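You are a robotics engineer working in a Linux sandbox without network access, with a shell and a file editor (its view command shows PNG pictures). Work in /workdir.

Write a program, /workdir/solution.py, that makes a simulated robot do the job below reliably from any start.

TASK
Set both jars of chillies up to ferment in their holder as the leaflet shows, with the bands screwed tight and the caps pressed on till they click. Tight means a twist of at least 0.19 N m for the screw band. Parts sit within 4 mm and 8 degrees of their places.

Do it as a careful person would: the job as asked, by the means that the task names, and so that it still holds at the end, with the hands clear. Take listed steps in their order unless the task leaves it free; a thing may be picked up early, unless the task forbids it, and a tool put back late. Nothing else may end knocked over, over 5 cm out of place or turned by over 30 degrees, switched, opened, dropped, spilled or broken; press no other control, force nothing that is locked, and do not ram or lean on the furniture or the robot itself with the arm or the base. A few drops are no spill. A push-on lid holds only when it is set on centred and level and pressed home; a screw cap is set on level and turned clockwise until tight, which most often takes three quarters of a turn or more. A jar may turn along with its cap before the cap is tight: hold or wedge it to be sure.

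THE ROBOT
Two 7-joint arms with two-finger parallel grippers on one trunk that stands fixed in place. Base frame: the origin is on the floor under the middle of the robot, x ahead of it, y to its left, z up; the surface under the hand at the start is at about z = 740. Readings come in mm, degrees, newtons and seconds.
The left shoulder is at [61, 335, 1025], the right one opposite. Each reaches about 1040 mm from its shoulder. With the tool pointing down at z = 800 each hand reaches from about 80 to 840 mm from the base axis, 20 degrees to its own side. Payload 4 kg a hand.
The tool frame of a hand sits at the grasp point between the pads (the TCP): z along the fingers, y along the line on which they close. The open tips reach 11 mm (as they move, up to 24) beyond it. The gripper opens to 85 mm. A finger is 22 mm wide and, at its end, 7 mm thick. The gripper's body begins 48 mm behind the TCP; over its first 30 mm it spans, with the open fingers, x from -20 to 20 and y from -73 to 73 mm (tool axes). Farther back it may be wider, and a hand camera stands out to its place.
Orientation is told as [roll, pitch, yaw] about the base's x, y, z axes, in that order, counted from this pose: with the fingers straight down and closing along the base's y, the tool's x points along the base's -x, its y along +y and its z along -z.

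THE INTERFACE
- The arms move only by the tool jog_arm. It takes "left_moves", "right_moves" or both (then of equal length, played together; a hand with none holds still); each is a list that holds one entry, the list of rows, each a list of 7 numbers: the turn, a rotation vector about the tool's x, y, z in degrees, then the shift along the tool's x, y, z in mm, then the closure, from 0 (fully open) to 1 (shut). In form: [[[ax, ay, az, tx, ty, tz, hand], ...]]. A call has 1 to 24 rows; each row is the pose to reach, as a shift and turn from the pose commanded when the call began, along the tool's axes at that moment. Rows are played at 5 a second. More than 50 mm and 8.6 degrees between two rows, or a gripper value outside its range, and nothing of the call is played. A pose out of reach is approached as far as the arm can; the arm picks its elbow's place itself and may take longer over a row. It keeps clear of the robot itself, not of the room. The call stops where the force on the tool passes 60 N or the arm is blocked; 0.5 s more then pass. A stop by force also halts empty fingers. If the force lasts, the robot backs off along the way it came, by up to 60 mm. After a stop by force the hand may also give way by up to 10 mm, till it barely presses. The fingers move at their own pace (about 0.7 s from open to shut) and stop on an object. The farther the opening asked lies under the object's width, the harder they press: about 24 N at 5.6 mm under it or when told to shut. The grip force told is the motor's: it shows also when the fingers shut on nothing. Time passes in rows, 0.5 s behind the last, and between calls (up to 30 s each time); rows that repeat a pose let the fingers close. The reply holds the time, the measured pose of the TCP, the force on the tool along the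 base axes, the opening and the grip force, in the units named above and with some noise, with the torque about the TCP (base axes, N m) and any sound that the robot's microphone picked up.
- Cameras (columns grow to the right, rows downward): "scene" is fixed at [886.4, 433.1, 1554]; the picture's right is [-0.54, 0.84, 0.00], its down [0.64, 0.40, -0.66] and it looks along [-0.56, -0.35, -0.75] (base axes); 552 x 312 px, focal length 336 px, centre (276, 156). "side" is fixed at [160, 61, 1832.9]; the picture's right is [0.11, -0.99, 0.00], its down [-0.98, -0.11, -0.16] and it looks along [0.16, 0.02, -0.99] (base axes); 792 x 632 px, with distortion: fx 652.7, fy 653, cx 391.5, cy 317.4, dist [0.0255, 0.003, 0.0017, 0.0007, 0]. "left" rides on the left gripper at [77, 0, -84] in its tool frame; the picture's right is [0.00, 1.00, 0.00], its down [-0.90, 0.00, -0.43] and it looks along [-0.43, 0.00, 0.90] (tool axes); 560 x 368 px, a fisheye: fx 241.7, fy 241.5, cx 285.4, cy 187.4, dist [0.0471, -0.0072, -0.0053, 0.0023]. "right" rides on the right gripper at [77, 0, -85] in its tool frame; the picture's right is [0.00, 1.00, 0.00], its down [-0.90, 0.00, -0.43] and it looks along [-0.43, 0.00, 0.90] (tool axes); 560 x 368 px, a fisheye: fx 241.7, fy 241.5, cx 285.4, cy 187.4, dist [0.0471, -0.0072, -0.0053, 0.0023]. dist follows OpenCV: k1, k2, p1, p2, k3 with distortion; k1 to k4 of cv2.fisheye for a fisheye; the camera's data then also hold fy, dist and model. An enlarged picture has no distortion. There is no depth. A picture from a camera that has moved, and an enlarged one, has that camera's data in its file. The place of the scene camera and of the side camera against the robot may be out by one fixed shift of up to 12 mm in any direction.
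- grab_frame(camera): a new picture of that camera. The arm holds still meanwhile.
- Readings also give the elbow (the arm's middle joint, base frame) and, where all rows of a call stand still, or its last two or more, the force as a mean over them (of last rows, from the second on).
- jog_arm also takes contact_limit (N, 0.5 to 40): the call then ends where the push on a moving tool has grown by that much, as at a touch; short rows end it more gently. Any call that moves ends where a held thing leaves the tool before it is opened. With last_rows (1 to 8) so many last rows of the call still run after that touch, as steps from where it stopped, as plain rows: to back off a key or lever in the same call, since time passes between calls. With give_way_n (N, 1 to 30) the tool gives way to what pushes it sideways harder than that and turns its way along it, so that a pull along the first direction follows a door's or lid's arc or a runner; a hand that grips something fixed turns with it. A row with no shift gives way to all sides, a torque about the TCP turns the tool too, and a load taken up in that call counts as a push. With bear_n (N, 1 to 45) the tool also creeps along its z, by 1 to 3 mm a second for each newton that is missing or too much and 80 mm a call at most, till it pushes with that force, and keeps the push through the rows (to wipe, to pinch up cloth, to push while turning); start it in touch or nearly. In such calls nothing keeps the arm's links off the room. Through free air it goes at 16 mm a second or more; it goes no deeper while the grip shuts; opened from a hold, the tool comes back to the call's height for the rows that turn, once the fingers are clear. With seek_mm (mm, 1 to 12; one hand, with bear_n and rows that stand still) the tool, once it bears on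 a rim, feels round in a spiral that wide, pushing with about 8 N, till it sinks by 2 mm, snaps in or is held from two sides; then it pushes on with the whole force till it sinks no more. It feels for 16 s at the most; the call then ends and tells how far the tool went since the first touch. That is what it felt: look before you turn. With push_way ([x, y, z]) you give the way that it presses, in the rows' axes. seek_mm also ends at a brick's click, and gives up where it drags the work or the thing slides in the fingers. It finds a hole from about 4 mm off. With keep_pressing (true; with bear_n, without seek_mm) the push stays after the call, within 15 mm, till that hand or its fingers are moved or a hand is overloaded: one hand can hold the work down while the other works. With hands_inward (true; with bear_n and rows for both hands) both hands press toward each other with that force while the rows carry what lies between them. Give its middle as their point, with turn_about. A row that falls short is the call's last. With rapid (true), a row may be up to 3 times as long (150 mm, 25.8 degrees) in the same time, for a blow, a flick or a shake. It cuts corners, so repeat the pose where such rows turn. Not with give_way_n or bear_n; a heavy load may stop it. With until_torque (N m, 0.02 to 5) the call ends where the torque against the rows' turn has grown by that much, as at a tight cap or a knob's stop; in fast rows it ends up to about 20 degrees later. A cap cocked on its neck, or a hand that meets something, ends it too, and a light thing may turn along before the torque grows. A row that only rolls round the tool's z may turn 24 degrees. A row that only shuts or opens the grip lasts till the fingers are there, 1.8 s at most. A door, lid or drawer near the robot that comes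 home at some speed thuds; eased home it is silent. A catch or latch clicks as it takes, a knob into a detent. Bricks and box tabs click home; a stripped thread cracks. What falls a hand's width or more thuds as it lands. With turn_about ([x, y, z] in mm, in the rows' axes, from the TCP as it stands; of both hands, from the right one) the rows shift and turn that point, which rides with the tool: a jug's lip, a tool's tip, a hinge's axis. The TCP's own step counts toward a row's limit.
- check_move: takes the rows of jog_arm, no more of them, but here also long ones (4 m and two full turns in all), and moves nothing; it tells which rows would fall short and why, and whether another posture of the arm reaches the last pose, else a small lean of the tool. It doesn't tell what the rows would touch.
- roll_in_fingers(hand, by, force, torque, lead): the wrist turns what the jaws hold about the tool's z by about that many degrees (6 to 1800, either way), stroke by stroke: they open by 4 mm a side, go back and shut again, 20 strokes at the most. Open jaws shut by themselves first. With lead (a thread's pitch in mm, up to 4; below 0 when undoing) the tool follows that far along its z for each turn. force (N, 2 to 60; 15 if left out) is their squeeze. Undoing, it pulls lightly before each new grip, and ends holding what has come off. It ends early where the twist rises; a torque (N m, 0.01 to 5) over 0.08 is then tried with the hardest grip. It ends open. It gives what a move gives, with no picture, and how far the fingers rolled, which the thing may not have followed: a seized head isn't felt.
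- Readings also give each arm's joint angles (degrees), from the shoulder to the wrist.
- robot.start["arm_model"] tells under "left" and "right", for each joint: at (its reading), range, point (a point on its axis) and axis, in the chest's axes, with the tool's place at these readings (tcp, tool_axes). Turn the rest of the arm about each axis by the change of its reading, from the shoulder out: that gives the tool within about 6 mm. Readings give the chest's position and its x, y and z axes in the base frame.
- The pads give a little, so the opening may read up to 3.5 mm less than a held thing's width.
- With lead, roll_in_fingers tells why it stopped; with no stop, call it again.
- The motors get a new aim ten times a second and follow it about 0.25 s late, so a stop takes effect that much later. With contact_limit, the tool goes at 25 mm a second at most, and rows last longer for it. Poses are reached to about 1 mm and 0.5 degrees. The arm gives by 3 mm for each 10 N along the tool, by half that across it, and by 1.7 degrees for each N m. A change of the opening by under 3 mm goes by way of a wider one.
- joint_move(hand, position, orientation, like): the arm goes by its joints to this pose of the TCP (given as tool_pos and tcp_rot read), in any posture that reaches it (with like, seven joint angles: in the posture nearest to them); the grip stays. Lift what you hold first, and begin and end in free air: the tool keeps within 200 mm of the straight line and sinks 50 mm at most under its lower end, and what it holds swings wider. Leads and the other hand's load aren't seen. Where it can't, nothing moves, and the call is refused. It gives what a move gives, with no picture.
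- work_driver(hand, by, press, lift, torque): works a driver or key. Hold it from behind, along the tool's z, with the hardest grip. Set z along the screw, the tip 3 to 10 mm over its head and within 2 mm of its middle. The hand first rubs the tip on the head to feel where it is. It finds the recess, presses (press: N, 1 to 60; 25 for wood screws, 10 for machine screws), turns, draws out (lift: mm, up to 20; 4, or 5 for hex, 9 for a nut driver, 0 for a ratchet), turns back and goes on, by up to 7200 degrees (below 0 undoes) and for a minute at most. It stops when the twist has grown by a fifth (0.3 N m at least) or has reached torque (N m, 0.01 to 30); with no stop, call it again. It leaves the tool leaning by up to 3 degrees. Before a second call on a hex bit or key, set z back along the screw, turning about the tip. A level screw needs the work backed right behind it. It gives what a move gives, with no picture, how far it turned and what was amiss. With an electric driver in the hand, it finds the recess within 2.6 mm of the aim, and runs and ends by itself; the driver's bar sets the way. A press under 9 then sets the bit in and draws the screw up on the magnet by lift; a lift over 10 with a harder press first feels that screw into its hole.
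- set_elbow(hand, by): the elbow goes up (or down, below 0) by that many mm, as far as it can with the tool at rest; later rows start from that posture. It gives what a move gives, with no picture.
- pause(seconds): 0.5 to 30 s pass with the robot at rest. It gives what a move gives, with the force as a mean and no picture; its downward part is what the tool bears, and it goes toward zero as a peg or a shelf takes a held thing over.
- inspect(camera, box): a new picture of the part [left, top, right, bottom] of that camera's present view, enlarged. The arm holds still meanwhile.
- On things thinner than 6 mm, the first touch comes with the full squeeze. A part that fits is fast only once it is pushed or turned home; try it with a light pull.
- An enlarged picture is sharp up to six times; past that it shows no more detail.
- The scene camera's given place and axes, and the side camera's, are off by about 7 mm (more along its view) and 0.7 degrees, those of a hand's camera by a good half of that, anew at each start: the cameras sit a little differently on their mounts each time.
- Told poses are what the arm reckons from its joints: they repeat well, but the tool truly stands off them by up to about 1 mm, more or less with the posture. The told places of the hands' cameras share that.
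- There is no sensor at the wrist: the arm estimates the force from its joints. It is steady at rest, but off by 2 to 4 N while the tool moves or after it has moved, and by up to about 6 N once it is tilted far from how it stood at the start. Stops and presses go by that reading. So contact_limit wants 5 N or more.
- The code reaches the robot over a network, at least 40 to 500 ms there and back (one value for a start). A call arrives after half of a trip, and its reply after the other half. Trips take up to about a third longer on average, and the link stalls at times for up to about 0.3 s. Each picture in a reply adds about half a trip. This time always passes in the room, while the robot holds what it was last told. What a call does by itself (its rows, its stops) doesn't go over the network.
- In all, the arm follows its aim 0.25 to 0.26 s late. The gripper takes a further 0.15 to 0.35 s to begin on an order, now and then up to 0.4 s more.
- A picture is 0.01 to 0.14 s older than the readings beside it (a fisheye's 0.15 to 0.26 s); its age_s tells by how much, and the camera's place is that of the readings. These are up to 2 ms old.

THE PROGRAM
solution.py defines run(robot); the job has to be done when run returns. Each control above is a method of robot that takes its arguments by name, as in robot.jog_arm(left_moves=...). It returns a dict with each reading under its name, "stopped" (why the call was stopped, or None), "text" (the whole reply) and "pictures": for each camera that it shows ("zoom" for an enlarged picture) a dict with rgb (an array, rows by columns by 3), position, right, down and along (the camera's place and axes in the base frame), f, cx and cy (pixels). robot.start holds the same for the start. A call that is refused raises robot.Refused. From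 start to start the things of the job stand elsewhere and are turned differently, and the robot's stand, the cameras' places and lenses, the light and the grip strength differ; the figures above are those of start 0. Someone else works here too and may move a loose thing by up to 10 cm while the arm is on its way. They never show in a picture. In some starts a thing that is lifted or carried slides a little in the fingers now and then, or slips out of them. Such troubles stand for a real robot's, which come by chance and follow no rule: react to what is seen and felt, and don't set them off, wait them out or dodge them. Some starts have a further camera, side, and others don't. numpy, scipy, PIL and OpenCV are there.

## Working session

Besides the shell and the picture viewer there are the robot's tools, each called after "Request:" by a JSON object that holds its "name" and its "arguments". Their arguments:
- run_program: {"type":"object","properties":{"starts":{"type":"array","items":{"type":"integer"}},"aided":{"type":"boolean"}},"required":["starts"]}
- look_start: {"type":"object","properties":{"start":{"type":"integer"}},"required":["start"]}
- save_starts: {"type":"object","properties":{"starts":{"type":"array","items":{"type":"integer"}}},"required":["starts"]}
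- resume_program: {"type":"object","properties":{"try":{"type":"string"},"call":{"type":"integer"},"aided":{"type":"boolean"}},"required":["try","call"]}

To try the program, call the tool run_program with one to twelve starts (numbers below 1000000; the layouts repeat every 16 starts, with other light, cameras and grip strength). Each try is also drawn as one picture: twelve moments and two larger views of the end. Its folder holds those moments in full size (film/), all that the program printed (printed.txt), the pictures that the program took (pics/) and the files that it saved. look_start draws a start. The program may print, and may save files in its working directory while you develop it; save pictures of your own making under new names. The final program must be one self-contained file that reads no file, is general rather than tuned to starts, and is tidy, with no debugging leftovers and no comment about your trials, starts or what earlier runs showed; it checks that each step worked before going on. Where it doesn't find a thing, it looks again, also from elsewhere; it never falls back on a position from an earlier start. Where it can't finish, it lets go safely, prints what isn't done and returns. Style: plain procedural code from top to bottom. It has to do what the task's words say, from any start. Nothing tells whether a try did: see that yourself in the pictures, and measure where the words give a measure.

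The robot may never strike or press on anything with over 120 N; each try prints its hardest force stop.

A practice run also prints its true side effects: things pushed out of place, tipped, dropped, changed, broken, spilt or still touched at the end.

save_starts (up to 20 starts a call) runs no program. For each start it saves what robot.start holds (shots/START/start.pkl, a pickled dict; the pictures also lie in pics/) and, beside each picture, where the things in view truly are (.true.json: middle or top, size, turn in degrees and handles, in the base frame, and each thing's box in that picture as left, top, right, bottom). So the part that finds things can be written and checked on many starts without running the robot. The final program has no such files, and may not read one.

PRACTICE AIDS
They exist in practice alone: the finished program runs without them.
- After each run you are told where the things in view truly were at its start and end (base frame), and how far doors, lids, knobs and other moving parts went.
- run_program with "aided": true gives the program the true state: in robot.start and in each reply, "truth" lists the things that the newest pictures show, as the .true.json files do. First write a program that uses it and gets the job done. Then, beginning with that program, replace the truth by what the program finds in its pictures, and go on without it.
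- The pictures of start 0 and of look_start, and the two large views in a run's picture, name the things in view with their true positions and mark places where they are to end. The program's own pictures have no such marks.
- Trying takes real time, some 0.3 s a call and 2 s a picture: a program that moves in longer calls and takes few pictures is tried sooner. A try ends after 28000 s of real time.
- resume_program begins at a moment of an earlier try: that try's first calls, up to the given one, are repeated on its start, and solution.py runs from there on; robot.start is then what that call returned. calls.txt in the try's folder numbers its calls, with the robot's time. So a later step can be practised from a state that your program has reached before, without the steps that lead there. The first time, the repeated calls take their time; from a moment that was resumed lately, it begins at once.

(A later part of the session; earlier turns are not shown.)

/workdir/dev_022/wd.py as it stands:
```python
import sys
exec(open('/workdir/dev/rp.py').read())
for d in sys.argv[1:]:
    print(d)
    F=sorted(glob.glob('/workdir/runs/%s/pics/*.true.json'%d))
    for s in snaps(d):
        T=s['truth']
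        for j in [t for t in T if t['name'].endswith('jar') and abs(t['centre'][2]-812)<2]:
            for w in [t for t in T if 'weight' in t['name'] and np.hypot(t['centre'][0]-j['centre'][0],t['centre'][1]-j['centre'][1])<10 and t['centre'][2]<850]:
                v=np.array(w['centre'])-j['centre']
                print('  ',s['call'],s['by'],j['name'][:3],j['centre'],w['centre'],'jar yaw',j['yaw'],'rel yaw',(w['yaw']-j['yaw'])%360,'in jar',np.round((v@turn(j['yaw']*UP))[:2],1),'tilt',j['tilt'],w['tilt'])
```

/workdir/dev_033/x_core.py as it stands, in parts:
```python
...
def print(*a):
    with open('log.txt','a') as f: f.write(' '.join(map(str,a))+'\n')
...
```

```bash
cd /workdir && cat dev/c_arm.py; cat dev/wd.py; cat dev/endoff.py; cat dev/build.sh
```

```text
# ---------------------------------------------------------------- the arms
# A hand's pose is (x, y, z, yaw, lean): fingers down, turned by yaw, then tipped by the rotation vector lean.

DOWN = np.diag([-1.0, 1.0, -1.0])
WRIST_LENGTH, WRIST_NEAR, WRIST_REACH, YAW_RANGE = 309.5, 280.0, 715.0, 158.0
UPPER_ARM, FOREARM, CAMERA_SIDE, CAMERA_BACK = 421.0, 314.5, 77.0, 84.5
EASY_POSTURE = [-20, 12, 0, 90, 0, 78, 0]


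def pose_of(pos, yaw, lean=(0, 0, 0)):
    return np.r_[pos, yaw, lean].astype(float)


def frame_of(pose):
    return turn(pose[4:]) @ turn(pose[3] * UP) @ DOWN


def shifted(pose, shift):
    return np.r_[pose[:3] + shift, pose[3:]]


def pose_from(pos, frame, near_yaw):
    lean = lean_to(-frame[:, 2])
    yaw = bearing((turn(lean).T @ frame @ DOWN)[:, 0])
    return pose_of(pos, yaw + 360 * round((near_yaw - yaw) / 360), lean)


def easy_yaw(arm, pos):
    """The yaw at which the last joint is in the middle of its range."""
    return bearing(pos - arm['shoulder']) - 180


def possible_yaw(arm, pos, yaw):
    easy = easy_yaw(arm, pos)
    return easy + np.clip((yaw - easy + 180) % 360 - 180, -YAW_RANGE, YAW_RANGE)


def span(arm, points):
    return np.linalg.norm((points - arm['shoulder'])[..., :2], axis=-1)


def wrist_offset(arm, pose):
    return pose[:3] - WRIST_LENGTH * frame_of(pose)[:, 2] - arm['shoulder']


def within_reach(arm, pose):
    """The pose, drawn towards the shoulder on its level as far as the arm's length needs."""
    offset = wrist_offset(arm, pose)
    excess = np.hypot(*offset[:2]) - np.sqrt(WRIST_REACH ** 2 - offset[2] ** 2)
    return shifted(pose, -max(excess, 0) * heading(bearing(offset)))


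def fingertip(width):
    """How far the fingertips reach beyond the TCP at this opening."""
    return np.sqrt(55 ** 2 - (width / 2 - 7) ** 2) - 31.1


def note(arm, reply, near_yaw):
    side = arm['side']
    frame = Rotation.from_euler('xyz', reply[side + '_tcp_rot'], degrees=True).as_matrix() @ DOWN
    arm.update(pose=pose_from(reply[side + '_tool_pos'], frame, near_yaw),
               width=reply[side + '_gripper_width'], joints=reply[side + '_joint angles'])


def new_arm(robot, side):
    start, camera = robot.start, robot.start['pictures'][side]
    pos = np.array(start[side + '_tool_pos'], float)
    arm = dict(robot=robot, side=side, sign=1 if side == 'left' else -1, camera=camera, opening=85, held=None,
               mount=np.zeros(6), white=np.full(3, 200.0), parked=False, adrift=False, clicked=False)
    arm['shoulder'] = np.array([61.0, 335.0 * arm['sign'], 1025.0])
    last_joint = start[side + '_joint angles'][6] * np.sign(start['arm_model'][side]['axis'][6][2])
    note(arm, start, easy_yaw(arm, pos) + last_joint)
    frame = frame_of(arm['pose'])
    arm.update(goal=arm['pose'], grasp=arm['pose'], eye=(camera['position'] - pos) @ frame,
               view=np.array([camera['right'], camera['down'], camera['along']]) @ frame)
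    return arm


def path(start, waypoints, step=45, swing=8.3):
    """Poses through the waypoints in even steps, pausing for one step at each corner."""
    poses = []
    for end in waypoints:
        change = end - start
        n = max(np.linalg.norm(change[:3]) / step, (abs(change[3]) + np.linalg.norm(change[4:])) / swing)
        if n > 1e-3:
            poses += poses[-1:] + list(np.linspace(start, end, int(np.ceil(n)) + 1)[1:])
        start = end
    return poses or [start]


def rows_for(arm, poses):
    """The rows of a call; their turns go on past half a revolution."""
    frame, rows = frame_of(arm['goal']), []
    for pose in poses:
        spin = Rotation.from_matrix(frame.T @ frame_of(pose)).as_rotvec(degrees=True)
        if rows and np.linalg.norm(spin - rows[-1][:3]) > 180:
            spin -= 360 * unit(spin)
        rows.append([*spin, *((pose - arm['goal'])[:3] @ frame), 1 - arm['opening'] / 85])
    return {arm['side'] + '_moves': [np.array(rows).tolist()]}


def reachable(arm, waypoints):
    poses = path(arm['goal'], waypoints)
    poses = [poses[int(i)] for i in np.linspace(0, len(poses) - 1, min(24, len(poses)))]
    return 'every row is in reach' in arm['robot'].check_move(**rows_for(arm, poses))['text']


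def move(arm, *waypoints, step=45, swing=8.3, hold=0, rough=False, **options):
    """Goes through the waypoints and returns the last reply; only a rough move may fall short of them.

    Options are those of jog_arm.
    """
    poses = path(arm['goal'], waypoints, step, swing)
    poses += poses[-1:] * hold
    arm['parked'] = False
    while poses:
        batch, poses, before = poses[:24], poses[24:], arm['goal']
        reply = arm['robot'].jog_arm(**rows_for(arm, batch), **options)
        arm['goal'] = batch[-1]
        note(arm, reply, (before[3] + batch[-1][3]) / 2)
        error, stopped = arm['pose'] - arm['goal'], reply['stopped'] or ''
        arm['clicked'] |= 'snap' in reply['text']
        if stopped or 'bear_n' in options or np.linalg.norm(error[:3]) > 3:
            arm.update(goal=arm['pose'], adrift=True)
        elif np.linalg.norm((arm['goal'] - before)[:3]) > 20 and not poses:
            arm.update(goal=arm['goal'] + (1 if arm['adrift'] else .3) * error, adrift=False)
        if arm['held'] and arm['width'] < shape_of(arm['held'])['grip'][0] - 7:
            kind, arm['held'] = arm['held']['kind'], None
            raise Elsewhere(f'the {kind} slipped out of the fingers')
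        if 'left the tool' in stopped:
            return move(arm, *waypoints, step=step, swing=swing, hold=hold, rough=rough, **options)
        if stopped and not options:
            passed = [before] + batch[:np.argmin([np.abs(pose - arm['pose']).sum() for pose in batch])]
            move(arm, passed[-3:][0], rough=True, contact_limit=30)
            raise Mishap(f"the {arm['side']} arm {stopped}")
        fell_short = 'out of reach' in reply['text'] and np.linalg.norm(error[:3]) > 4 and 'bear_n' not in options
        if fell_short and not rough:
            raise Mishap(f"the {arm['side']} arm fell short")
        if stopped or fell_short:
            break
    return reply


def raised(arm, pose, level):
    """The pose lifted to this level, if it is lower."""
    return within_reach(arm, shifted(pose, max(level - pose[2], 0) * UP))


def set_fingers(arm, opening):
    arm['opening'] = min(opening, 85)
    move(arm, hold=1)


def carried(arm, pose=None):
    """The held part in the base frame, with the hand as it stands or at the given pose."""
    pose, held = arm['pose'] if pose is None else pose, arm['held']
    return dict(held, pos=pose[:3] + frame_of(pose) @ held['pos'], axis=frame_of(pose) @ held['axis'])


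def in_hand(arm, part):
    frame = frame_of(arm['pose'])
    return dict(part, pos=(part['pos'] - arm['pose'][:3]) @ frame, axis=part['axis'] @ frame)


def snapshot(arm, point, half):
    """An enlarged picture from the hand of what lies within half (mm) of the point, with the fingers masked."""
    camera, pos, frame = arm['camera'], arm['pose'][:3], frame_of(arm['pose'])
    ray = arm['view'] @ ((point - pos) @ frame - arm['eye'])
    centre = [camera['cx'], camera['cy']] + unit(ray[:2]) * camera['f'] * np.radians(angle_between(UP, ray)) * 1.01
    extent, size = max(camera['f'] * np.arctan(half / np.linalg.norm(ray)), 48), np.array(camera['rgb'].shape[1::-1])
    centre = np.clip(centre, 20, size - 20)
    box = np.r_[np.maximum(centre - extent, 0), np.minimum(centre + extent, size)].astype(int).tolist()
    raw = arm['robot'].inspect(camera=arm['side'], box=box)['pictures']['zoom']
    pic = remounted(prepare(raw, arm['white']), arm['mount'])
    inner, tip = arm['width'] / 2 - 1, fingertip(arm['width'])
    for side in (-1, 1):
        for half_width, thickness, end in ((12, 16, tip + 1), (20, 40, tip - 30)):
            corners = [[x, side * y, z] for x in (-half_width, half_width) for y in (inner, inner + thickness)
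                       for z in (end, -60)]
            hide(pic, corners @ frame.T + pos)
    return pic


def view_pose(arm, point, yaw, length, slant):
    """A pose from which the camera sees the point at this length, so many degrees off the vertical."""
    yaw, slant = possible_yaw(arm, point, yaw), np.radians(slant)
    shift = (CAMERA_SIDE - length * np.sin(slant)) * heading(yaw) + (length * np.cos(slant) - CAMERA_BACK) * UP
    return within_reach(arm, pose_of(point + shift, yaw))


# ---------------------------------------------------------------- keeping clear

def stacked(world):
    return [part for stack in world['stacks'] for part in stack['parts']]


def obstacles(world, but=None):
    """Points (x, y, z, wanted clearance) on everything that stands around, but for one part."""
    parts = [part for part in world['loose'] if not (but and overlap(part, but))] + stacked(world)
    holder = on_holder(world['holder'], plan_grid((0, 0), HOLDER_HALF, 5).reshape(-1, 3))
    return np.vstack([world['fixtures'], with_margin(holder, 5)] + [with_margin(surface(part), 7) for part in parts])


def room(cloud, pose, opening, width, load=None):
    """The hand's least distance from the points, as a share of the clearance that each wants.

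    The fingers sweep from the opening to the width; load holds the points of a held part in the tool frame.
    """
    x, y, z = ((cloud[:, :3] - pose[:3]) @ frame_of(pose)).T
    y, tip, outer = np.abs(y), fingertip(width), opening / 2
    blocks = [(np.abs(x) - 11, width / 2 - y, y - outer - 7, z - tip),
              (np.abs(x) - 9, width / 2 - y, y - outer - 13, z - tip + 7),
              (np.abs(x) - 16, y - outer - 24, z - tip + 36),
              (np.abs(x) - 20, y - 73, z + 45),
              (np.hypot(x, y) - 48, z + 72),
              (np.abs(x - 60) - 42, y - 28, z + 66)]
    if load is not None:
        blocks.append((load[:, 0].min() - x, x - load[:, 0].max(), y - load[:, 1].max(), z - load[:, 2].max()))
    return (np.min([np.max(block, 0) for block in blocks], 0) / cloud[:, 3]).min()


def elbow_offset(arm, pose):
    """Where the elbow goes for this pose: the arm swings towards the plane that holds the hand's axis."""
    offset, back = wrist_offset(arm, pose), .15 * UP - frame_of(pose)[:, 2]
    length, way = np.linalg.norm(offset), unit(offset)
    along = np.clip((UPPER_ARM ** 2 - FOREARM ** 2 + length ** 2) / (2 * length), -UPPER_ARM, UPPER_ARM)
    return along * way + np.sqrt(UPPER_ARM ** 2 - along ** 2) * unit(back - (back @ way) * way)


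def strain(arm, world, pose):
    """0 while wrist and elbow keep near the board; 1 or more if they swing far past its ends, or cannot reach."""
    ends = world['board'][np.abs(world['board'][:, 1]) > .7]
    wrist, elbow = wrist_offset(arm, pose), elbow_offset(arm, pose)
    wrist_out, elbow_out = ((ends[:, :2] @ (arm['shoulder'] + at)[:2] - ends[:, 2]).max() for at in (wrist, elbow))
    in_reach = WRIST_NEAR < np.linalg.norm(wrist) < WRIST_REACH + 10
    return max(wrist_out - 100, elbow_out - 55, 0) / 70 if in_reach else 1


def route(arm, world, pose):
    """Waypoints up, across and down to the pose, on the lowest level where hand and load are clear."""
    start, cloud = arm['goal'], obstacles(world) + [0, 0, 0, 12]
    load = surface(arm['held']) if arm['held'] else None
    width = arm['width'] if arm['held'] else max(arm['width'], arm['opening'])
    for z in max(start[2], pose[2]) + np.arange(0, 260, 13):
        a, b = raised(arm, start, z), raised(arm, pose, z)
        if z > 1080 or all(room(cloud, between, width, 0, load) > 1 for between in path(a, [b], 20, 12)):
            break
    return [a, b, pose]


def travel(arm, world, pose):
    move(arm, *route(arm, world, pose), step=35 if arm['held'] else 45, hold=2)


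def wound_up(arm, limit):
    """Whether the upper arm has turned so far that the elbow swings wide and the shoulder nears its end."""
    return abs(arm['joints'][2]) > limit


def unwind(arm):
    """Takes up the easy posture where the hand is."""
    place = arm['goal'][:3]
    easy = easy_yaw(arm, place)
    try:
        note(arm, arm['robot'].joint_move(hand=arm['side'], position=place.tolist(), like=EASY_POSTURE,
                                          orientation=[0, 0, float((easy + 180) % 360 - 180)]), easy)
        arm.update(goal=arm['pose'], adrift=True)
    except arm['robot'].Refused as trouble:
        print(f"The {arm['side']} arm keeps its posture: {trouble}")


def park(arm):
    """Takes the hand out of the other's way; the arm is unwound before its elbow can swing out over the table's end."""
    if not arm['parked']:
        for aside in (np.clip(arm['sign'] * arm['goal'][1], 320, 470), 470):
            place, goal = np.array([430.0, aside * arm['sign'], 1080]), arm['goal']
            easy = easy_yaw(arm, place)
            move(arm, raised(arm, goal, 1040), pose_of(place, np.clip(goal[3], easy - 120, easy + 120)), rough=True)
            if aside < 470 and wound_up(arm, 45) or wound_up(arm, 60):
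                unwind(arm)
        arm['parked'] = True


def make_way(arms, arm):
    for other in arms:
        if other is not arm or wound_up(arm, 60):
            park(other)

import sys
exec(open('/workdir/dev/rp.py').read())
for d in sorted(glob.glob('/workdir/runs/%s*'%sys.argv[1])):
    S=snaps(d); steps=[(int(l.split()[0]),l.split()[3][0]+l.split()[-1]) for l in open(d+'/log.txt') if '=====' in l]
    for jar in ('red jar','green jar'):
        out=[];last=None
        for s in S:
            T=truths(s); J=[t for t in T if t['kind']==jar]
            if not J: continue
            J=J[0]; B=[t for t in T if t['kind']==(sys.argv[2] if len(sys.argv)>2 else 'weight') and np.hypot(*(np.array(t['centre'])-J['centre'])[:2])<8 and t['centre'][2]<(912 if len(sys.argv)>2 else 847)]
            if B:
                o=np.array(B[0]['centre'][:2])
                if last is None or np.abs(o-last).max()>1.1: out.append('%d(%s):%s'%(s['call'],[n for c,n in steps if c<s['call']][-1],(o-J['centre'][:2]).astype(int).tolist())); last=o
        if len(out)>1: print(os.path.basename(d)[4:],jar[0],' '.join(out))
import sys
exec(open('/workdir/dev/rp.py').read())
for d in sorted(glob.glob('/workdir/runs/%s_*'%sys.argv[1])):
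    S=snaps(d); H=None; rows={}
    for s in S:
        for t in s['truth']:
            if t['name']=='jar holder': H=t
        if H is None: continue
        h=[H['centre'][0],H['centre'][1],H['yaw']+90]
        for t in truths(s):
            for side in (-1,1):
                p=on_holder(h,[0,55*side,0]); o=np.array(t['centre'][:2])-p[:2]
                if np.hypot(*o)<12 and abs(t['centre'][2]-(762+SHAPES[t['kind']]['seat']+height(t['kind'])/2))<7: rows[(side,t['kind'].split()[-1])]=(o,t.get('tilt'))
    for side in (-1,1):
        print(os.path.basename(d)[4:],side,' '.join('%s %.1f/%s'%(k[:3],np.hypot(*rows[(side,k)][0]),rows[(side,k)][1]) for k in ['jar']+ON_EACH_JAR if (side,k) in rows))
#!/bin/bash
cd /workdir; cat dev/a_head.py dev/b_vis.py dev/c_arm.py dev/d_task.py > /tmp/final.py
if [ "$1" = final ]; then cp /tmp/final.py solution.py; else cat /tmp/final.py dev/z_debug.py > solution.py; [ -n "$1" ] && echo "$1" >> solution.py; fi
python3 -c "import ast;ast.parse(open('solution.py').read())"; python3 -m pyflakes /tmp/final.py 2>/dev/null; wc -l /tmp/final.py
```

```bash
cd /workdir && cp solution.py /tmp/keep_solution.py && printf 'def run(robot):\n    pass\n' > solution.py && sed -n '186,200p;225,300p' runs/033_start187/calls.txt | cut -c1-200
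```

```text
186 318.8 s check_move
187 320.4 s jog_arm
188 320.7 s inspect
189 322.8 s jog_arm
190 324.6 s jog_arm
191 325.8 s jog_arm
192 330.1 s jog_arm
193 330.4 s inspect
194 330.9 s inspect
195 333.0 s jog_arm
196 334.1 s jog_arm
197 336.7 s jog_arm
198 338.2 s jog_arm
199 339.6 s jog_arm
200 341.4 s jog_arm
225 379.3 s jog_arm
226 379.6 s inspect
227 380.0 s inspect
228 381.3 s check_move
229 382.9 s jog_arm
230 383.1 s inspect
231 385.4 s jog_arm
232 387.0 s jog_arm
233 388.1 s jog_arm
234 392.1 s jog_arm
235 392.3 s inspect
236 392.8 s inspect
237 394.9 s jog_arm
238 396.2 s jog_arm
239 398.3 s jog_arm
240 399.8 s jog_arm
241 401.1 s jog_arm
242 402.9 s jog_arm
243 403.2 s inspect
244 404.0 s check_move
245 406.8 s jog_arm
246 407.0 s inspect
247 407.7 s inspect
248 408.8 s check_move
249 410.5 s jog_arm
250 410.8 s inspect
251 413.1 s jog_arm
252 415.3 s jog_arm
253 416.5 s jog_arm
254 419.8 s jog_arm
255 420.1 s inspect
256 420.5 s inspect
257 422.6 s jog_arm
258 423.7 s jog_arm
259 426.8 s jog_arm
260 428.4 s jog_arm
261 429.8 s jog_arm
262 431.5 s jog_arm
263 431.7 s inspect
264 433.6 s jog_arm
265 435.9 s jog_arm
266 437.6 s jog_arm
267 439.6 s jog_arm
268 447.1 s jog_arm
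269 449.1 s jog_arm
270 450.3 s jog_arm
271 455.0 s jog_arm
272 456.5 s jog_arm
273 458.8 s jog_arm
274 466.3 s jog_arm
275 468.2 s jog_arm
276 469.7 s jog_arm
277 471.5 s jog_arm
278 471.7 s inspect
279 477.5 s jog_arm
280 478.7 s jog_arm
281 480.0 s jog_arm
282 481.8 s jog_arm
283 483.9 s jog_arm
284 488.5 s jog_arm
285 489.9 s jog_arm
286 491.5 s jog_arm
287 494.1 s jog_arm
288 495.4 s jog_arm
289 496.9 s jog_arm
290 498.9 s jog_arm
291 500.5 s jog_arm
292 501.8 s jog_arm
293 503.4 s jog_arm
294 506.9 s jog_arm
295 508.4 s jog_arm
296 508.9 s check_move
297 512.3 s jog_arm
298 512.6 s inspect
299 513.4 s inspect
300 514.3 s check_move
```

Request:
{"name": "resume_program", "arguments": {"try": "033_start187", "call": 262}}

```text
start 187: the program ran to its end; ended at 432 s after 0 calls; force stops 0; side effects: none; picture: runs/034_start187/film.png
truly, at the start (base frame, mm): red chilli jar middle [641.0, 248.0, 800.0], turned -136.0 degrees; pickling weight middle [714.0, 334.0, 753.0], turned -62.0 degrees; grommet lid middle [398.0, 368.0, 762.0], turned -63.0 degrees; airlock cup middle [380.0, 113.0, 783.0], turned 47.0 degrees; airlock bell middle [598.0, 424.0, 768.0], turned 156.0 degrees; green chilli jar middle [594.0, -100.0, 800.0], turned 61.0 degrees; pickling weight middle [595.0, -182.0, 763.0], turned -15.0 degrees; grommet lid middle [466.0, 145.0, 762.0], turned -166.0 degrees; airlock cup middle [393.0, 222.0, 783.0], turned -123.0 degrees; airlock bell middle [337.0, -26.0, 750.0], turned 92.0 degrees; screw band middle [540.0, 270.0, 758.0], turned -170.0 degrees; airlock cap middle [528.0, 398.0, 756.0], turned -128.0 degrees; screw band middle [505.0, -280.0, 758.0], turned -69.0 degrees; airlock cap middle [512.0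, -205.0, 756.0], turned 7.0 degrees; jar holder middle [570.0, 60.0, 765.0], turned -90.0 degrees; blue prep board middle [520.0, 60.0, 753.0], turned -90.0 degrees
truly, at the end (base frame, mm): red chilli jar middle [570.0, 115.0, 812.0], turned 134.0 degrees; pickling weight middle [574.0, 116.0, 845.0], turned -140.0 degrees; grommet lid middle [570.0, 115.0, 868.0], turned -64.0 degrees; airlock cup middle [380.0, 113.0, 783.0], turned 47.0 degrees; airlock bell middle [598.0, 424.0, 768.0], turned 156.0 degrees; green chilli jar middle [570.0, 5.0, 812.0], turned 151.0 degrees; pickling weight middle [571.0, 6.0, 845.0], turned 81.0 degrees; grommet lid middle [571.0, 5.0, 868.0], turned 164.0 degrees; airlock cup middle [393.0, 222.0, 783.0], turned -123.0 degrees; airlock bell middle [337.0, -26.0, 750.0], turned 92.0 degrees; screw band middle [570.0, 115.0, 866.0], turned -166.0 degrees; airlock cap middle [528.0, 398.0, 756.0], turned -128.0 degrees; screw band middle [505.0, -280.0, 758.0], turned -69.0 degrees; airlock cap middle [512.0, -205.0, 756.0], turned 7.0 degrees; jar holder middle [570.0, 60.0, 765.0], turned -90.0 degrees; blue prep board middle [520.0, 60.0, 753.0], turned -90.0 degrees
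```

```bash
cd /workdir && sed -n '95,226p' runs/033_start187/calls.txt | awk '{printf "%s:%s:%s  ", $1,$2,$4} END{print ""}'; cat runs/033_start187/printed.txt; ls runs/033_start187/pics | grep png | tr '\n' ' '
```

```text
95:174.8:inspect  96:177.1:jog_arm  97:178.3:jog_arm  98:180.8:jog_arm  99:183.0:jog_arm  100:184.5:jog_arm  101:186.4:jog_arm  102:186.7:inspect  103:190.8:jog_arm  104:192.3:jog_arm  105:193.0:check_move  106:196.6:jog_arm  107:196.8:inspect  108:197.3:inspect  109:199.1:check_move  110:200.7:jog_arm  111:200.9:inspect  112:204.8:jog_arm  113:206.6:jog_arm  114:207.7:jog_arm  115:212.0:jog_arm  116:213.9:jog_arm  117:214.2:inspect  118:214.9:inspect  119:217.3:jog_arm  120:218.4:jog_arm  121:221.3:jog_arm  122:223.0:jog_arm  123:225.1:jog_arm  124:227.1:jog_arm  125:227.3:inspect  126:228.1:check_move  127:232.1:jog_arm  128:232.3:inspect  129:232.8:inspect  130:234.5:check_move  131:237.7:jog_arm  132:238.0:inspect  133:238.5:inspect  134:239.8:check_move  135:241.6:jog_arm  136:241.9:inspect  137:243.5:jog_arm  138:244.1:check_move  139:245.9:jog_arm  140:246.1:inspect  141:246.6:inspect  142:248.5:inspect  143:250.1:jog_arm  144:250.6:check_move  145:252.6:jog_arm  146:252.8:inspect  147:253.4:inspect  148:254.6:check_move  149:256.4:jog_arm  150:256.6:inspect  151:258.9:jog_arm  152:260.6:jog_arm  153:261.9:jog_arm  154:266.1:jog_arm  155:266.3:inspect  156:266.7:inspect  157:268.9:jog_arm  158:270.0:jog_arm  159:272.9:jog_arm  160:274.4:jog_arm  161:275.8:jog_arm  162:277.6:jog_arm  163:277.9:inspect  164:280.8:jog_arm  165:282.4:jog_arm  166:282.9:check_move  167:287.6:jog_arm  168:287.9:inspect  169:288.4:inspect  170:289.3:check_move  171:290.9:jog_arm  172:291.1:inspect  173:293.3:jog_arm  174:295.0:jog_arm  175:296.2:jog_arm  176:298.4:jog_arm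  177:299.8:jog_arm  178:300.8:jog_arm  179:304.1:jog_arm  180:304.4:inspect  181:313.5:inspect  182:314.3:check_move  183:317.2:jog_arm  184:317.5:inspect  185:317.9:inspect  186:318.8:check_move  187:320.4:jog_arm  188:320.7:inspect  189:322.8:jog_arm  190:324.6:jog_arm  191:325.8:jog_arm  192:330.1:jog_arm  193:330.4:inspect  194:330.9:inspect  195:333.0:jog_arm  196:334.1:jog_arm  197:336.7:jog_arm  198:338.2:jog_arm  199:339.6:jog_arm  200:341.4:jog_arm  201:341.6:inspect  202:345.2:jog_arm  203:346.8:jog_arm  204:347.5:check_move  205:351.4:jog_arm  206:351.7:inspect  207:352.3:inspect  208:353.6:check_move  209:355.2:jog_arm  210:355.4:inspect  211:357.6:jog_arm  212:359.1:jog_arm  213:360.3:jog_arm  214:363.4:jog_arm  215:363.7:inspect  216:364.1:inspect  217:366.3:jog_arm  218:367.5:jog_arm  219:369.6:jog_arm  220:371.1:jog_arm  221:372.6:jog_arm  222:374.4:jog_arm  223:374.7:inspect  224:375.5:check_move  225:379.3:jog_arm  226:379.6:inspect  
red jar: the weight has been moved
red jar: the weight is not where it was
green jar: the weight slipped out of the fingers
Both jars are set up.
000_left.png 000_right.png 000_scene.png 000_side.png 008_zoom.png 011_zoom.png 013_zoom.png 016_zoom.png 018_zoom.png 021_zoom.png 023_zoom.png 029_zoom.png 032_zoom.png 037_zoom.png 039_zoom.png 042_zoom.png 044_zoom.png 047_zoom.png 051_zoom.png 053_zoom.png 056_zoom.png 057_zoom.png 059_zoom.png 060_zoom.png 061_zoom.png 062_zoom.png 063_zoom.png 064_zoom.png 065_zoom.png 066_zoom.png 068_zoom.png 069_zoom.png 071_zoom.png 072_zoom.png 074_zoom.png 075_zoom.png 076_zoom.png 077_zoom.png 078_zoom.png 080_zoom.png 081_zoom.png 082_zoom.png 087_zoom.png 088_zoom.png 090_zoom.png 091_zoom.png 092_zoom.png 093_zoom.png 094_zoom.png 095_zoom.png 097_zoom.png 098_zoom.png 105_zoom.png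 106_zoom.png 109_zoom.png 117_zoom.png 118_zoom.png 126_zoom.png 132_zoom.png 133_zoom.png 136_zoom.png 143_zoom.png 144_zoom.png 152_zoom.png 155_zoom.png 156_zoom.png 160_zoom.png 161_zoom.png 164_zoom.png 168_zoom.png 169_zoom.png 170_zoom.png 175_zoom.png 176_zoom.png 179_zoom.png 185_zoom.png 186_zoom.png 194_zoom.png 199_zoom.png 200_zoom.png 204_zoom.png 212_zoom.png 213_zoom.png 217_zoom.png 218_zoom.png 221_zoom.png 227_zoom.png 228_zoom.png 235_zoom.png 241_zoom.png 242_zoom.png 245_zoom.png 250_zoom.png 251_zoom.png 259_zoom.png 262_zoom.png 263_zoom.png 266_zoom.png 272_zoom.png 273_zoom.png 280_zoom.png 283_zoom.png 284_zoom.png 287_zoom.png 293_zoom.png 294_zoom.png 301_zoom.png 318_zoom.png 339_zoom.png 340_zoom.png 343_zoom.png 349_zoom.png 350_zoom.png 357_zoom.png 374_zoom.png 393_zoom.png 394_zoom.png 397_zoom.png 402_zoom.png 403_zoom.png 411_zoom.png 416_zoom.png 417_zoom.png 420_zoom.png 425_zoom.png 426_zoom.png 434_zoom.png 437_zoom.png 438_zoom.png 441_zoom.png 446_zoom.png 447_zoom.png 454_zoom.png 458_zoom.png 461_zoom.png 464_zoom.png 465_zoom.png 468_zoom.png 469_zoom.png 472_zoom.png 473_zoom.png 477_zoom.png 482_zoom.png 483_zoom.png 493_zoom.png 503_zoom.png 509_zoom.png 510_zoom.png 513_zoom.png 518_zoom.png 519_zoom.png 527_zoom.png 532_zoom.png 533_zoom.png 536_zoom.png 542_zoom.png 543_zoom.png 551_zoom.png 
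```

Request:
{"name": "resume_program", "arguments": {"try": "033_start187", "call": 195}}

```text
start 187: the program ran to its end; ended at 333 s after 0 calls; force stops 0; side effects: fj weight1 is still touched; picture: runs/035_start187/film.png
truly, at the start (base frame, mm): red chilli jar middle [641.0, 248.0, 800.0], turned -136.0 degrees; pickling weight middle [714.0, 334.0, 753.0], turned -62.0 degrees; grommet lid middle [398.0, 368.0, 762.0], turned -63.0 degrees; airlock cup middle [380.0, 113.0, 783.0], turned 47.0 degrees; airlock bell middle [598.0, 424.0, 768.0], turned 156.0 degrees; green chilli jar middle [594.0, -100.0, 800.0], turned 61.0 degrees; pickling weight middle [595.0, -182.0, 763.0], turned -15.0 degrees; grommet lid middle [466.0, 145.0, 762.0], turned -166.0 degrees; airlock cup middle [393.0, 222.0, 783.0], turned -123.0 degrees; airlock bell middle [337.0, -26.0, 750.0], turned 92.0 degrees; screw band middle [540.0, 270.0, 758.0], turned -170.0 degrees; airlock cap middle [528.0, 398.0, 756.0], turned -128.0 degrees; screw band middle [505.0, -280.0, 758.0], turned -69.0 degrees; airlock cap middle [512.0, -205.0, 756.0], turned 7.0 degrees; jar holder middle [570.0, 60.0, 765.0], turned -90.0 degrees; blue prep board middle [520.0, 60.0, 753.0], turned -90.0 degrees
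truly, at the end (base frame, mm): red chilli jar middle [571.0, 115.0, 812.0], turned 134.0 degrees; pickling weight middle [571.0, 115.0, 845.0], turned -139.0 degrees; grommet lid middle [398.0, 368.0, 762.0], turned -63.0 degrees; airlock cup middle [380.0, 113.0, 783.0], turned 47.0 degrees; airlock bell middle [598.0, 424.0, 768.0], turned 156.0 degrees; green chilli jar middle [570.0, 4.0, 812.0], turned 151.0 degrees; pickling weight middle [570.0, 5.0, 899.0], turned 84.0 degrees; grommet lid middle [466.0, 145.0, 762.0], turned -166.0 degrees; airlock cup middle [393.0, 222.0, 783.0], turned -123.0 degrees; airlock bell middle [337.0, -26.0, 750.0], turned 92.0 degrees; screw band middle [540.0, 270.0, 758.0], turned -170.0 degrees; airlock cap middle [528.0, 398.0, 756.0], turned -128.0 degrees; screw band middle [505.0, -280.0, 758.0], turned -69.0 degrees; airlock cap middle [512.0, -205.0, 756.0], turned 7.0 degrees; jar holder middle [570.0, 60.0, 765.0], turned -90.0 degrees; blue prep board middle [520.0, 60.0, 753.0], turned -90.0 degrees
```

Request:
{"name": "resume_program", "arguments": {"try": "033_start187", "call": 243}}

```text
start 187: the program ran to its end; ended at 403 s after 0 calls; force stops 0; side effects: none; picture: runs/036_start187/film.png
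truly, at the start (base frame, mm): red chilli jar middle [641.0, 248.0, 800.0], turned -136.0 degrees; pickling weight middle [714.0, 334.0, 753.0], turned -62.0 degrees; grommet lid middle [398.0, 368.0, 762.0], turned -63.0 degrees; airlock cup middle [380.0, 113.0, 783.0], turned 47.0 degrees; airlock bell middle [598.0, 424.0, 768.0], turned 156.0 degrees; green chilli jar middle [594.0, -100.0, 800.0], turned 61.0 degrees; pickling weight middle [595.0, -182.0, 763.0], turned -15.0 degrees; grommet lid middle [466.0, 145.0, 762.0], turned -166.0 degrees; airlock cup middle [393.0, 222.0, 783.0], turned -123.0 degrees; airlock bell middle [337.0, -26.0, 750.0], turned 92.0 degrees; screw band middle [540.0, 270.0, 758.0], turned -170.0 degrees; airlock cap middle [528.0, 398.0, 756.0], turned -128.0 degrees; screw band middle [505.0, -280.0, 758.0], turned -69.0 degrees; airlock cap middle [512.0, -205.0, 756.0], turned 7.0 degrees; jar holder middle [570.0, 60.0, 765.0], turned -90.0 degrees; blue prep board middle [520.0, 60.0, 753.0], turned -90.0 degrees
truly, at the end (base frame, mm): red chilli jar middle [571.0, 115.0, 812.0], turned 134.0 degrees; pickling weight middle [571.0, 115.0, 845.0], turned -139.0 degrees; grommet lid middle [571.0, 115.0, 868.0], turned -64.0 degrees; airlock cup middle [380.0, 113.0, 783.0], turned 47.0 degrees; airlock bell middle [598.0, 424.0, 768.0], turned 156.0 degrees; green chilli jar middle [570.0, 5.0, 812.0], turned 151.0 degrees; pickling weight middle [571.0, 6.0, 845.0], turned 81.0 degrees; grommet lid middle [571.0, 5.0, 868.0], turned 164.0 degrees; airlock cup middle [393.0, 222.0, 783.0], turned -123.0 degrees; airlock bell middle [337.0, -26.0, 750.0], turned 92.0 degrees; screw band middle [540.0, 270.0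, 758.0], turned -170.0 degrees; airlock cap middle [528.0, 398.0, 756.0], turned -128.0 degrees; screw band middle [505.0, -280.0, 758.0], turned -69.0 degrees; airlock cap middle [512.0, -205.0, 756.0], turned 7.0 degrees; jar holder middle [570.0, 60.0, 765.0], turned -90.0 degrees; blue prep board middle [520.0, 60.0, 753.0], turned -90.0 degrees
```

```bash
cd /workdir; ls runs | cut -c1-3 | uniq -c | tail -22; for r in 025 026 032; do python3 dev/wd.py $r 2>&1 | tail -12; done
```

```text
      8 015
     12 016
      1 017
      1 018
      1 019
      1 020
      1 021
     12 022
      1 023
      8 024
     12 025
     12 026
      3 027
      1 028
      4 029
      4 030
      3 031
     12 032
     12 033
      1 034
      1 035
      1 036
Traceback (most recent call last):
  File "/workdir/dev/wd.py", line 4, in <module>
    S=snaps(d); steps=[(int(l.split()[0]),l.split()[3][0]+l.split()[-1]) for l in open(d+'/log.txt') if '=====' in l]
  File "<string>", line 14, in snaps
FileNotFoundError: [Errno 2] No such file or directory: '/workdir/runs/025_start149/snaps.pkl'
Traceback (most recent call last):
  File "/workdir/dev/wd.py", line 4, in <module>
    S=snaps(d); steps=[(int(l.split()[0]),l.split()[3][0]+l.split()[-1]) for l in open(d+'/log.txt') if '=====' in l]
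  File "<string>", line 14, in snaps
FileNotFoundError: [Errno 2] No such file or directory: '/workdir/runs/026_start161/snaps.pkl'
```

```bash
cd /workdir && cat > solution.py <<'E'
import numpy as np
def show(robot,tag,r):
    t=robot.grab_frame(camera='scene')['truth']
    out=[]
    for x in t:
        c=x.get('centre')
        if c is not None and abs(c[0]-570)<12 and abs(c[1]-115)<12: out.append('%s %s %s %s'%(x['name'][:9],c,x.get('yaw'),x.get('tilt')))
    print(tag,r['left_tool_pos'],r['left_tcp_rot'],r['left_contact_force'],r['left_gripper_width'],r.get('stopped'),'|',' ; '.join(out))
    print('    ',r['text'][:300].replace('\n',' / '))
def run(robot):
    show(robot,'start',robot.start)
    rows=[[0,0,0,0,0,3*(i+1),1] for i in range(10)]
    r=robot.jog_arm(left_moves=[rows],contact_limit=6); show(robot,'lower',r)
    r=robot.jog_arm(left_moves=[[[0,0,0,0,0,0,1-70/85]]*2]); show(robot,'open',r)
    r=robot.jog_arm(left_moves=[[[0,0,0,0,0,-12*(i+1),1-70/85] for i in range(3)]]); show(robot,'lift',r)
E
```

```text
(no output)
```

Request:
{"name": "resume_program", "arguments": {"try": "033_start187", "call": 258, "aided": true}}

```text
start 187: the program ran to its end; ended at 431 s after 7 calls; force stops 0; side effects: none; picture: runs/037_start187/film.png
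truly, at the start (base frame, mm): red chilli jar middle [641.0, 248.0, 800.0], turned -136.0 degrees; pickling weight middle [714.0, 334.0, 753.0], turned -62.0 degrees; grommet lid middle [398.0, 368.0, 762.0], turned -63.0 degrees; airlock cup middle [380.0, 113.0, 783.0], turned 47.0 degrees; airlock bell middle [598.0, 424.0, 768.0], turned 156.0 degrees; green chilli jar middle [594.0, -100.0, 800.0], turned 61.0 degrees; pickling weight middle [595.0, -182.0, 763.0], turned -15.0 degrees; grommet lid middle [466.0, 145.0, 762.0], turned -166.0 degrees; airlock cup middle [393.0, 222.0, 783.0], turned -123.0 degrees; airlock bell middle [337.0, -26.0, 750.0], turned 92.0 degrees; screw band middle [540.0, 270.0, 758.0], turned -170.0 degrees; airlock cap middle [528.0, 398.0, 756.0], turned -128.0 degrees; screw band middle [505.0, -280.0, 758.0], turned -69.0 degrees; airlock cap middle [512.0, -205.0, 756.0], turned 7.0 degrees; jar holder middle [570.0, 60.0, 765.0], turned -90.0 degrees; blue prep board middle [520.0, 60.0, 753.0], turned -90.0 degrees
truly, at the end (base frame, mm): red chilli jar middle [570.0, 115.0, 812.0], turned 133.0 degrees; pickling weight middle [571.0, 115.0, 845.0], turned -139.0 degrees; grommet lid middle [570.0, 115.0, 868.0], turned -65.0 degrees; airlock cup middle [380.0, 113.0, 783.0], turned 47.0 degrees; airlock bell middle [598.0, 424.0, 768.0], turned 156.0 degrees; green chilli jar middle [570.0, 5.0, 812.0], turned 151.0 degrees; pickling weight middle [571.0, 6.0, 845.0], turned 81.0 degrees; grommet lid middle [571.0, 5.0, 868.0], turned 164.0 degrees; airlock cup middle [393.0, 222.0, 783.0], turned -123.0 degrees; airlock bell middle [337.0, -26.0, 750.0], turned 92.0 degrees; screw band middle [570.0, 115.0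, 866.0], turned -169.0 degrees; airlock cap middle [528.0, 398.0, 756.0], turned -128.0 degrees; screw band middle [505.0, -280.0, 758.0], turned -69.0 degrees; airlock cap middle [512.0, -205.0, 756.0], turned 7.0 degrees; jar holder middle [570.0, 60.0, 765.0], turned -90.0 degrees; blue prep board middle [520.0, 60.0, 753.0], turned -90.0 degrees
start [572.6, 115.4, 906.6] [-0.1, -0.6, 179.9] [-0.7, 0.8, 0.7] 55.9 None | red chill [571.0, 115.0, 812.0] 134.0 0 ; pickling  [571.0, 115.0, 845.0] -139.0 0 ; grommet l [571.0, 115.0, 868.0] -64.0 0 ; screw ban [572.0, 115.0, 892.0] -169.0 1
     time: 423.7 / left_tool_pos: [572.6, 115.4, 906.6] / left_tcp_rot: [-0.1, -0.6, 179.9] / left_contact_force: [-0.7, 0.8, 0.7] / left_wrist_torque: [-0.29, 0.08, 0.09] / left_gripper_width: 55.9 / left_grip_force: 25.1 / left_joint angles: [11.5, 42.3, -21.0, 73.4, 15.0, 67.5, -33.3] / left_elbow: [337.1, 280.1, 133
lower [571.5, 115.4, 880.1] [-0.1, -0.5, 179.9] [-0.7, 1.0, 0.4] 55.9 stopped in row 10 (left hand): the force on the tool changed by as much as was asked; the commanded pose now lies on the row's line, as far along as the tool got | red chill [570.0, 115.0, 812.0] 133.0 0 ; pickling  [571.0, 115.0, 845.0] -139.0 0 ; grommet l [571.0, 115.0, 868.0] -65.0 0 ; screw ban [571.0, 115.0, 866.0] -169.0 0
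     time: 427.1 / left_tool_pos: [571.5, 115.4, 880.1] / left_tcp_rot: [-0.1, -0.5, 179.9] / left_contact_force: [-0.7, 1.0, 0.4] / left_wrist_torque: [-0.26, 0.04, 0.2] / left_gripper_width: 55.9 / left_grip_force: 24.3 / left_joint angles: [11.7, 43.8, -20.4, 75.9, 15.4, 63.6, -33.7] / left_elbow: [345.2, 276.9, 1330
open [572.0, 115.1, 880.1] [-0.1, -0.5, 179.9] [0.2, 1.3, 0.0] 70.0 None | red chill [570.0, 115.0, 812.0] 133.0 0 ; pickling  [571.0, 115.0, 845.0] -139.0 0 ; grommet l [570.0, 115.0, 868.0] -65.0 0 ; screw ban [570.0, 115.0, 866.0] -169.0 0
     time: 429.1 / left_tool_pos: [572.0, 115.1, 880.1] / left_tcp_rot: [-0.1, -0.5, 179.9] / left_contact_force: [0.2, 1.3, 0.0] / left_mean force: [-0.26, 1.32, 0.08] / left_wrist_torque: [-0.3, 0.03, 0.14] / left_gripper_width: 70.0 / left_grip_force: 0.0 / left_joint angles: [11.7, 43.8, -20.4, 75.7, 15.4, 63.7, -33
lift [572.2, 114.9, 916.6] [-0.1, -0.5, 180.0] [0.0, 1.6, -0.5] 70.0 None | red chill [570.0, 115.0, 812.0] 133.0 0 ; pickling  [571.0, 115.0, 845.0] -139.0 0 ; grommet l [570.0, 115.0, 868.0] -65.0 0 ; screw ban [570.0, 115.0, 866.0] -169.0 0
     time: 430.7 / left_tool_pos: [572.2, 114.9, 916.6] / left_tcp_rot: [-0.1, -0.5, 180.0] / left_contact_force: [0.0, 1.6, -0.5] / left_wrist_torque: [-0.24, 0.04, 0.03] / left_gripper_width: 70.0 / left_grip_force: 0.1 / left_joint angles: [11.7, 41.6, -20.7, 72.7, 14.4, 68.7, -32.9] / left_elbow: [333.0, 279.0, 1340
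```

```bash
cd /workdir && cat runs/037_start187/printed.txt
```

```text
start [572.6, 115.4, 906.6] [-0.1, -0.6, 179.9] [-0.7, 0.8, 0.7] 55.9 None | red chill [571.0, 115.0, 812.0] 134.0 0 ; pickling  [571.0, 115.0, 845.0] -139.0 0 ; grommet l [571.0, 115.0, 868.0] -64.0 0 ; screw ban [572.0, 115.0, 892.0] -169.0 1
     time: 423.7 / left_tool_pos: [572.6, 115.4, 906.6] / left_tcp_rot: [-0.1, -0.6, 179.9] / left_contact_force: [-0.7, 0.8, 0.7] / left_wrist_torque: [-0.29, 0.08, 0.09] / left_gripper_width: 55.9 / left_grip_force: 25.1 / left_joint angles: [11.5, 42.3, -21.0, 73.4, 15.0, 67.5, -33.3] / left_elbow: [337.1, 280.1, 133
lower [571.5, 115.4, 880.1] [-0.1, -0.5, 179.9] [-0.7, 1.0, 0.4] 55.9 stopped in row 10 (left hand): the force on the tool changed by as much as was asked; the commanded pose now lies on the row's line, as far along as the tool got | red chill [570.0, 115.0, 812.0] 133.0 0 ; pickling  [571.0, 115.0, 845.0] -139.0 0 ; grommet l [571.0, 115.0, 868.0] -65.0 0 ; screw ban [571.0, 115.0, 866.0] -169.0 0
     time: 427.1 / left_tool_pos: [571.5, 115.4, 880.1] / left_tcp_rot: [-0.1, -0.5, 179.9] / left_contact_force: [-0.7, 1.0, 0.4] / left_wrist_torque: [-0.26, 0.04, 0.2] / left_gripper_width: 55.9 / left_grip_force: 24.3 / left_joint angles: [11.7, 43.8, -20.4, 75.9, 15.4, 63.6, -33.7] / left_elbow: [345.2, 276.9, 1330
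open [572.0, 115.1, 880.1] [-0.1, -0.5, 179.9] [0.2, 1.3, 0.0] 70.0 None | red chill [570.0, 115.0, 812.0] 133.0 0 ; pickling  [571.0, 115.0, 845.0] -139.0 0 ; grommet l [570.0, 115.0, 868.0] -65.0 0 ; screw ban [570.0, 115.0, 866.0] -169.0 0
     time: 429.1 / left_tool_pos: [572.0, 115.1, 880.1] / left_tcp_rot: [-0.1, -0.5, 179.9] / left_contact_force: [0.2, 1.3, 0.0] / left_mean force: [-0.26, 1.32, 0.08] / left_wrist_torque: [-0.3, 0.03, 0.14] / left_gripper_width: 70.0 / left_grip_force: 0.0 / left_joint angles: [11.7, 43.8, -20.4, 75.7, 15.4, 63.7, -33
lift [572.2, 114.9, 916.6] [-0.1, -0.5, 180.0] [0.0, 1.6, -0.5] 70.0 None | red chill [570.0, 115.0, 812.0] 133.0 0 ; pickling  [571.0, 115.0, 845.0] -139.0 0 ; grommet l [570.0, 115.0, 868.0] -65.0 0 ; screw ban [570.0, 115.0, 866.0] -169.0 0
     time: 430.7 / left_tool_pos: [572.2, 114.9, 916.6] / left_tcp_rot: [-0.1, -0.5, 180.0] / left_contact_force: [0.0, 1.6, -0.5] / left_wrist_torque: [-0.24, 0.04, 0.03] / left_gripper_width: 70.0 / left_grip_force: 0.1 / left_joint angles: [11.7, 41.6, -20.7, 72.7, 14.4, 68.7, -32.9] / left_elbow: [333.0, 279.0, 1340
```

```bash
cd /workdir && cat > /tmp/exp_head.py <<'E'
import numpy as np
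from scipy.spatial.transform import Rotation
DOWN = np.diag([-1.0, 1.0, -1.0])
def show(robot,tag,r):
    t=robot.grab_frame(camera='scene')['truth']
    out=[]
    for x in t:
        c=x.get('centre')
        if c is not None and abs(c[0]-570)<12 and abs(c[1]-115)<12: out.append('%s %s %s %s'%(x['name'][:5],c,x.get('yaw'),x.get('tilt')))
    print(tag,r['left_tool_pos'],r['left_contact_force'],r['left_gripper_width'],(r.get('stopped') or '')[:18],'|',' ; '.join(out), '| SOUND' if 'sound' in r['text'] else '')
def go(robot,dx,dy,step,depth=30,limit=6):
    F=Rotation.from_euler('xyz',robot.start['left_tcp_rot'],degrees=True).as_matrix()@DOWN
    if dx or dy:
        r=robot.jog_arm(left_moves=[[[0,0,0,*(np.array([dx,dy,0])@F).tolist(),1]]*2]); show(robot,'aside',r)
    n=int(np.ceil(depth/step))
    rows=[[0,0,0,*(np.array([0,0,-depth*(i+1)/n])@F).tolist(),1] for i in range(n)]
    r=robot.jog_arm(left_moves=[rows],contact_limit=limit); show(robot,'lower',r)
    r=robot.jog_arm(left_moves=[[[0,0,0,0,0,0,1-70/85]]*2]); show(robot,'open',r)
    r=robot.jog_arm(left_moves=[[[0,0,0,0,0,-12*(i+1),1-70/85] for i in range(3)]]); show(robot,'lift',r)
E
cp /tmp/exp_head.py solution.py; printf 'def run(robot):\n    go(robot,0,0,3)\n' >> solution.py
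```

```text
(no output)
```

Request:
{"name": "resume_program", "arguments": {"try": "033_start187", "call": 258, "aided": true}}

```text
start 187: the program ran to its end; ended at 431 s after 6 calls; force stops 0; side effects: none; picture: runs/038_start187/film.png
truly, at the start (base frame, mm): red chilli jar middle [641.0, 248.0, 800.0], turned -136.0 degrees; pickling weight middle [714.0, 334.0, 753.0], turned -62.0 degrees; grommet lid middle [398.0, 368.0, 762.0], turned -63.0 degrees; airlock cup middle [380.0, 113.0, 783.0], turned 47.0 degrees; airlock bell middle [598.0, 424.0, 768.0], turned 156.0 degrees; green chilli jar middle [594.0, -100.0, 800.0], turned 61.0 degrees; pickling weight middle [595.0, -182.0, 763.0], turned -15.0 degrees; grommet lid middle [466.0, 145.0, 762.0], turned -166.0 degrees; airlock cup middle [393.0, 222.0, 783.0], turned -123.0 degrees; airlock bell middle [337.0, -26.0, 750.0], turned 92.0 degrees; screw band middle [540.0, 270.0, 758.0], turned -170.0 degrees; airlock cap middle [528.0, 398.0, 756.0], turned -128.0 degrees; screw band middle [505.0, -280.0, 758.0], turned -69.0 degrees; airlock cap middle [512.0, -205.0, 756.0], turned 7.0 degrees; jar holder middle [570.0, 60.0, 765.0], turned -90.0 degrees; blue prep board middle [520.0, 60.0, 753.0], turned -90.0 degrees
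truly, at the end (base frame, mm): red chilli jar middle [570.0, 115.0, 812.0], turned 134.0 degrees; pickling weight middle [572.0, 116.0, 845.0], turned -139.0 degrees; grommet lid middle [570.0, 115.0, 868.0], turned -64.0 degrees; airlock cup middle [380.0, 113.0, 783.0], turned 47.0 degrees; airlock bell middle [598.0, 424.0, 768.0], turned 156.0 degrees; green chilli jar middle [570.0, 5.0, 812.0], turned 151.0 degrees; pickling weight middle [571.0, 6.0, 845.0], turned 81.0 degrees; grommet lid middle [571.0, 5.0, 868.0], turned 164.0 degrees; airlock cup middle [393.0, 222.0, 783.0], turned -123.0 degrees; airlock bell middle [337.0, -26.0, 750.0], turned 92.0 degrees; screw band middle [570.0, 115.0, 866.0], turned -168.0 degrees; airlock cap middle [528.0, 398.0, 756.0], turned -128.0 degrees; screw band middle [505.0, -280.0, 758.0], turned -69.0 degrees; airlock cap middle [512.0, -205.0, 756.0], turned 7.0 degrees; jar holder middle [570.0, 60.0, 765.0], turned -90.0 degrees; blue prep board middle [520.0, 60.0, 753.0], turned -90.0 degrees
lower [571.8, 115.3, 880.1] [-0.4, 1.5, 0.2] 55.6 stopped in row 10  | red c [571.0, 115.0, 812.0] 134.0 0 ; pickl [572.0, 116.0, 845.0] -139.0 0 ; gromm [571.0, 115.0, 868.0] -64.0 0 ; screw [571.0, 115.0, 866.0] -168.0 0 
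open [572.5, 114.8, 880.0] [0.3, 1.9, -0.5] 70.0  | red c [570.0, 115.0, 812.0] 134.0 0 ; pickl [572.0, 116.0, 845.0] -139.0 0 ; gromm [570.0, 115.0, 868.0] -64.0 0 ; screw [570.0, 115.0, 866.0] -168.0 0 
lift [572.6, 114.5, 916.2] [-0.7, 1.6, -0.5] 70.0  | red c [570.0, 115.0, 812.0] 134.0 0 ; pickl [572.0, 116.0, 845.0] -139.0 0 ; gromm [570.0, 115.0, 868.0] -64.0 0 ; screw [570.0, 115.0, 866.0] -168.0 0
```

```bash
cd /workdir && cat >> /tmp/exp_head.py <<'E'
def series(robot,trials):
    F=Rotation.from_euler('xyz',robot.start['left_tcp_rot'],degrees=True).as_matrix()@DOWN
    home=np.array(robot.start['left_tool_pos']); now=home.copy()
    def to(p,step,hold=0,**o):
        nonlocal now
        n=max(int(np.ceil(np.linalg.norm(p-now)/step)),1)
        rows=[[0,0,0,*((p-now)*(i+1)/n@F).tolist(),1] for i in range(n)]
        r=robot.jog_arm(left_moves=[rows+rows[-1:]*hold],**o)
        now=np.array(r['left_tool_pos']); return r
    for dx,dy,step,depth in trials:
        r=to(home+[dx,dy,-12],10,2); r=to(home+[dx,dy,-12],10,2); show(robot,'over %s'%((dx,dy,step,depth),),r)
        r=to(home+[dx,dy,-depth],step,contact_limit=6); show(robot,'   low',r)
        r=to(now*[1,1,0]+[0,0,home[2]-12],5,contact_limit=8)
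E
cp /tmp/exp_head.py solution.py; printf 'def run(robot):\n    series(robot,[(-1.5,0,3,30),(-1.5,0,3,30),(-3,0,3,30),(-3,0,3,30),(-1.5,1.5,3,30),(-1.5,-1.5,3,30),(0,0,3,30),(0,0,3,30),(.7,0,3,30),(-3.5,0,3,30),(-3.5,0,3,30)])\n' >> solution.py
```

```text
(no output)
```

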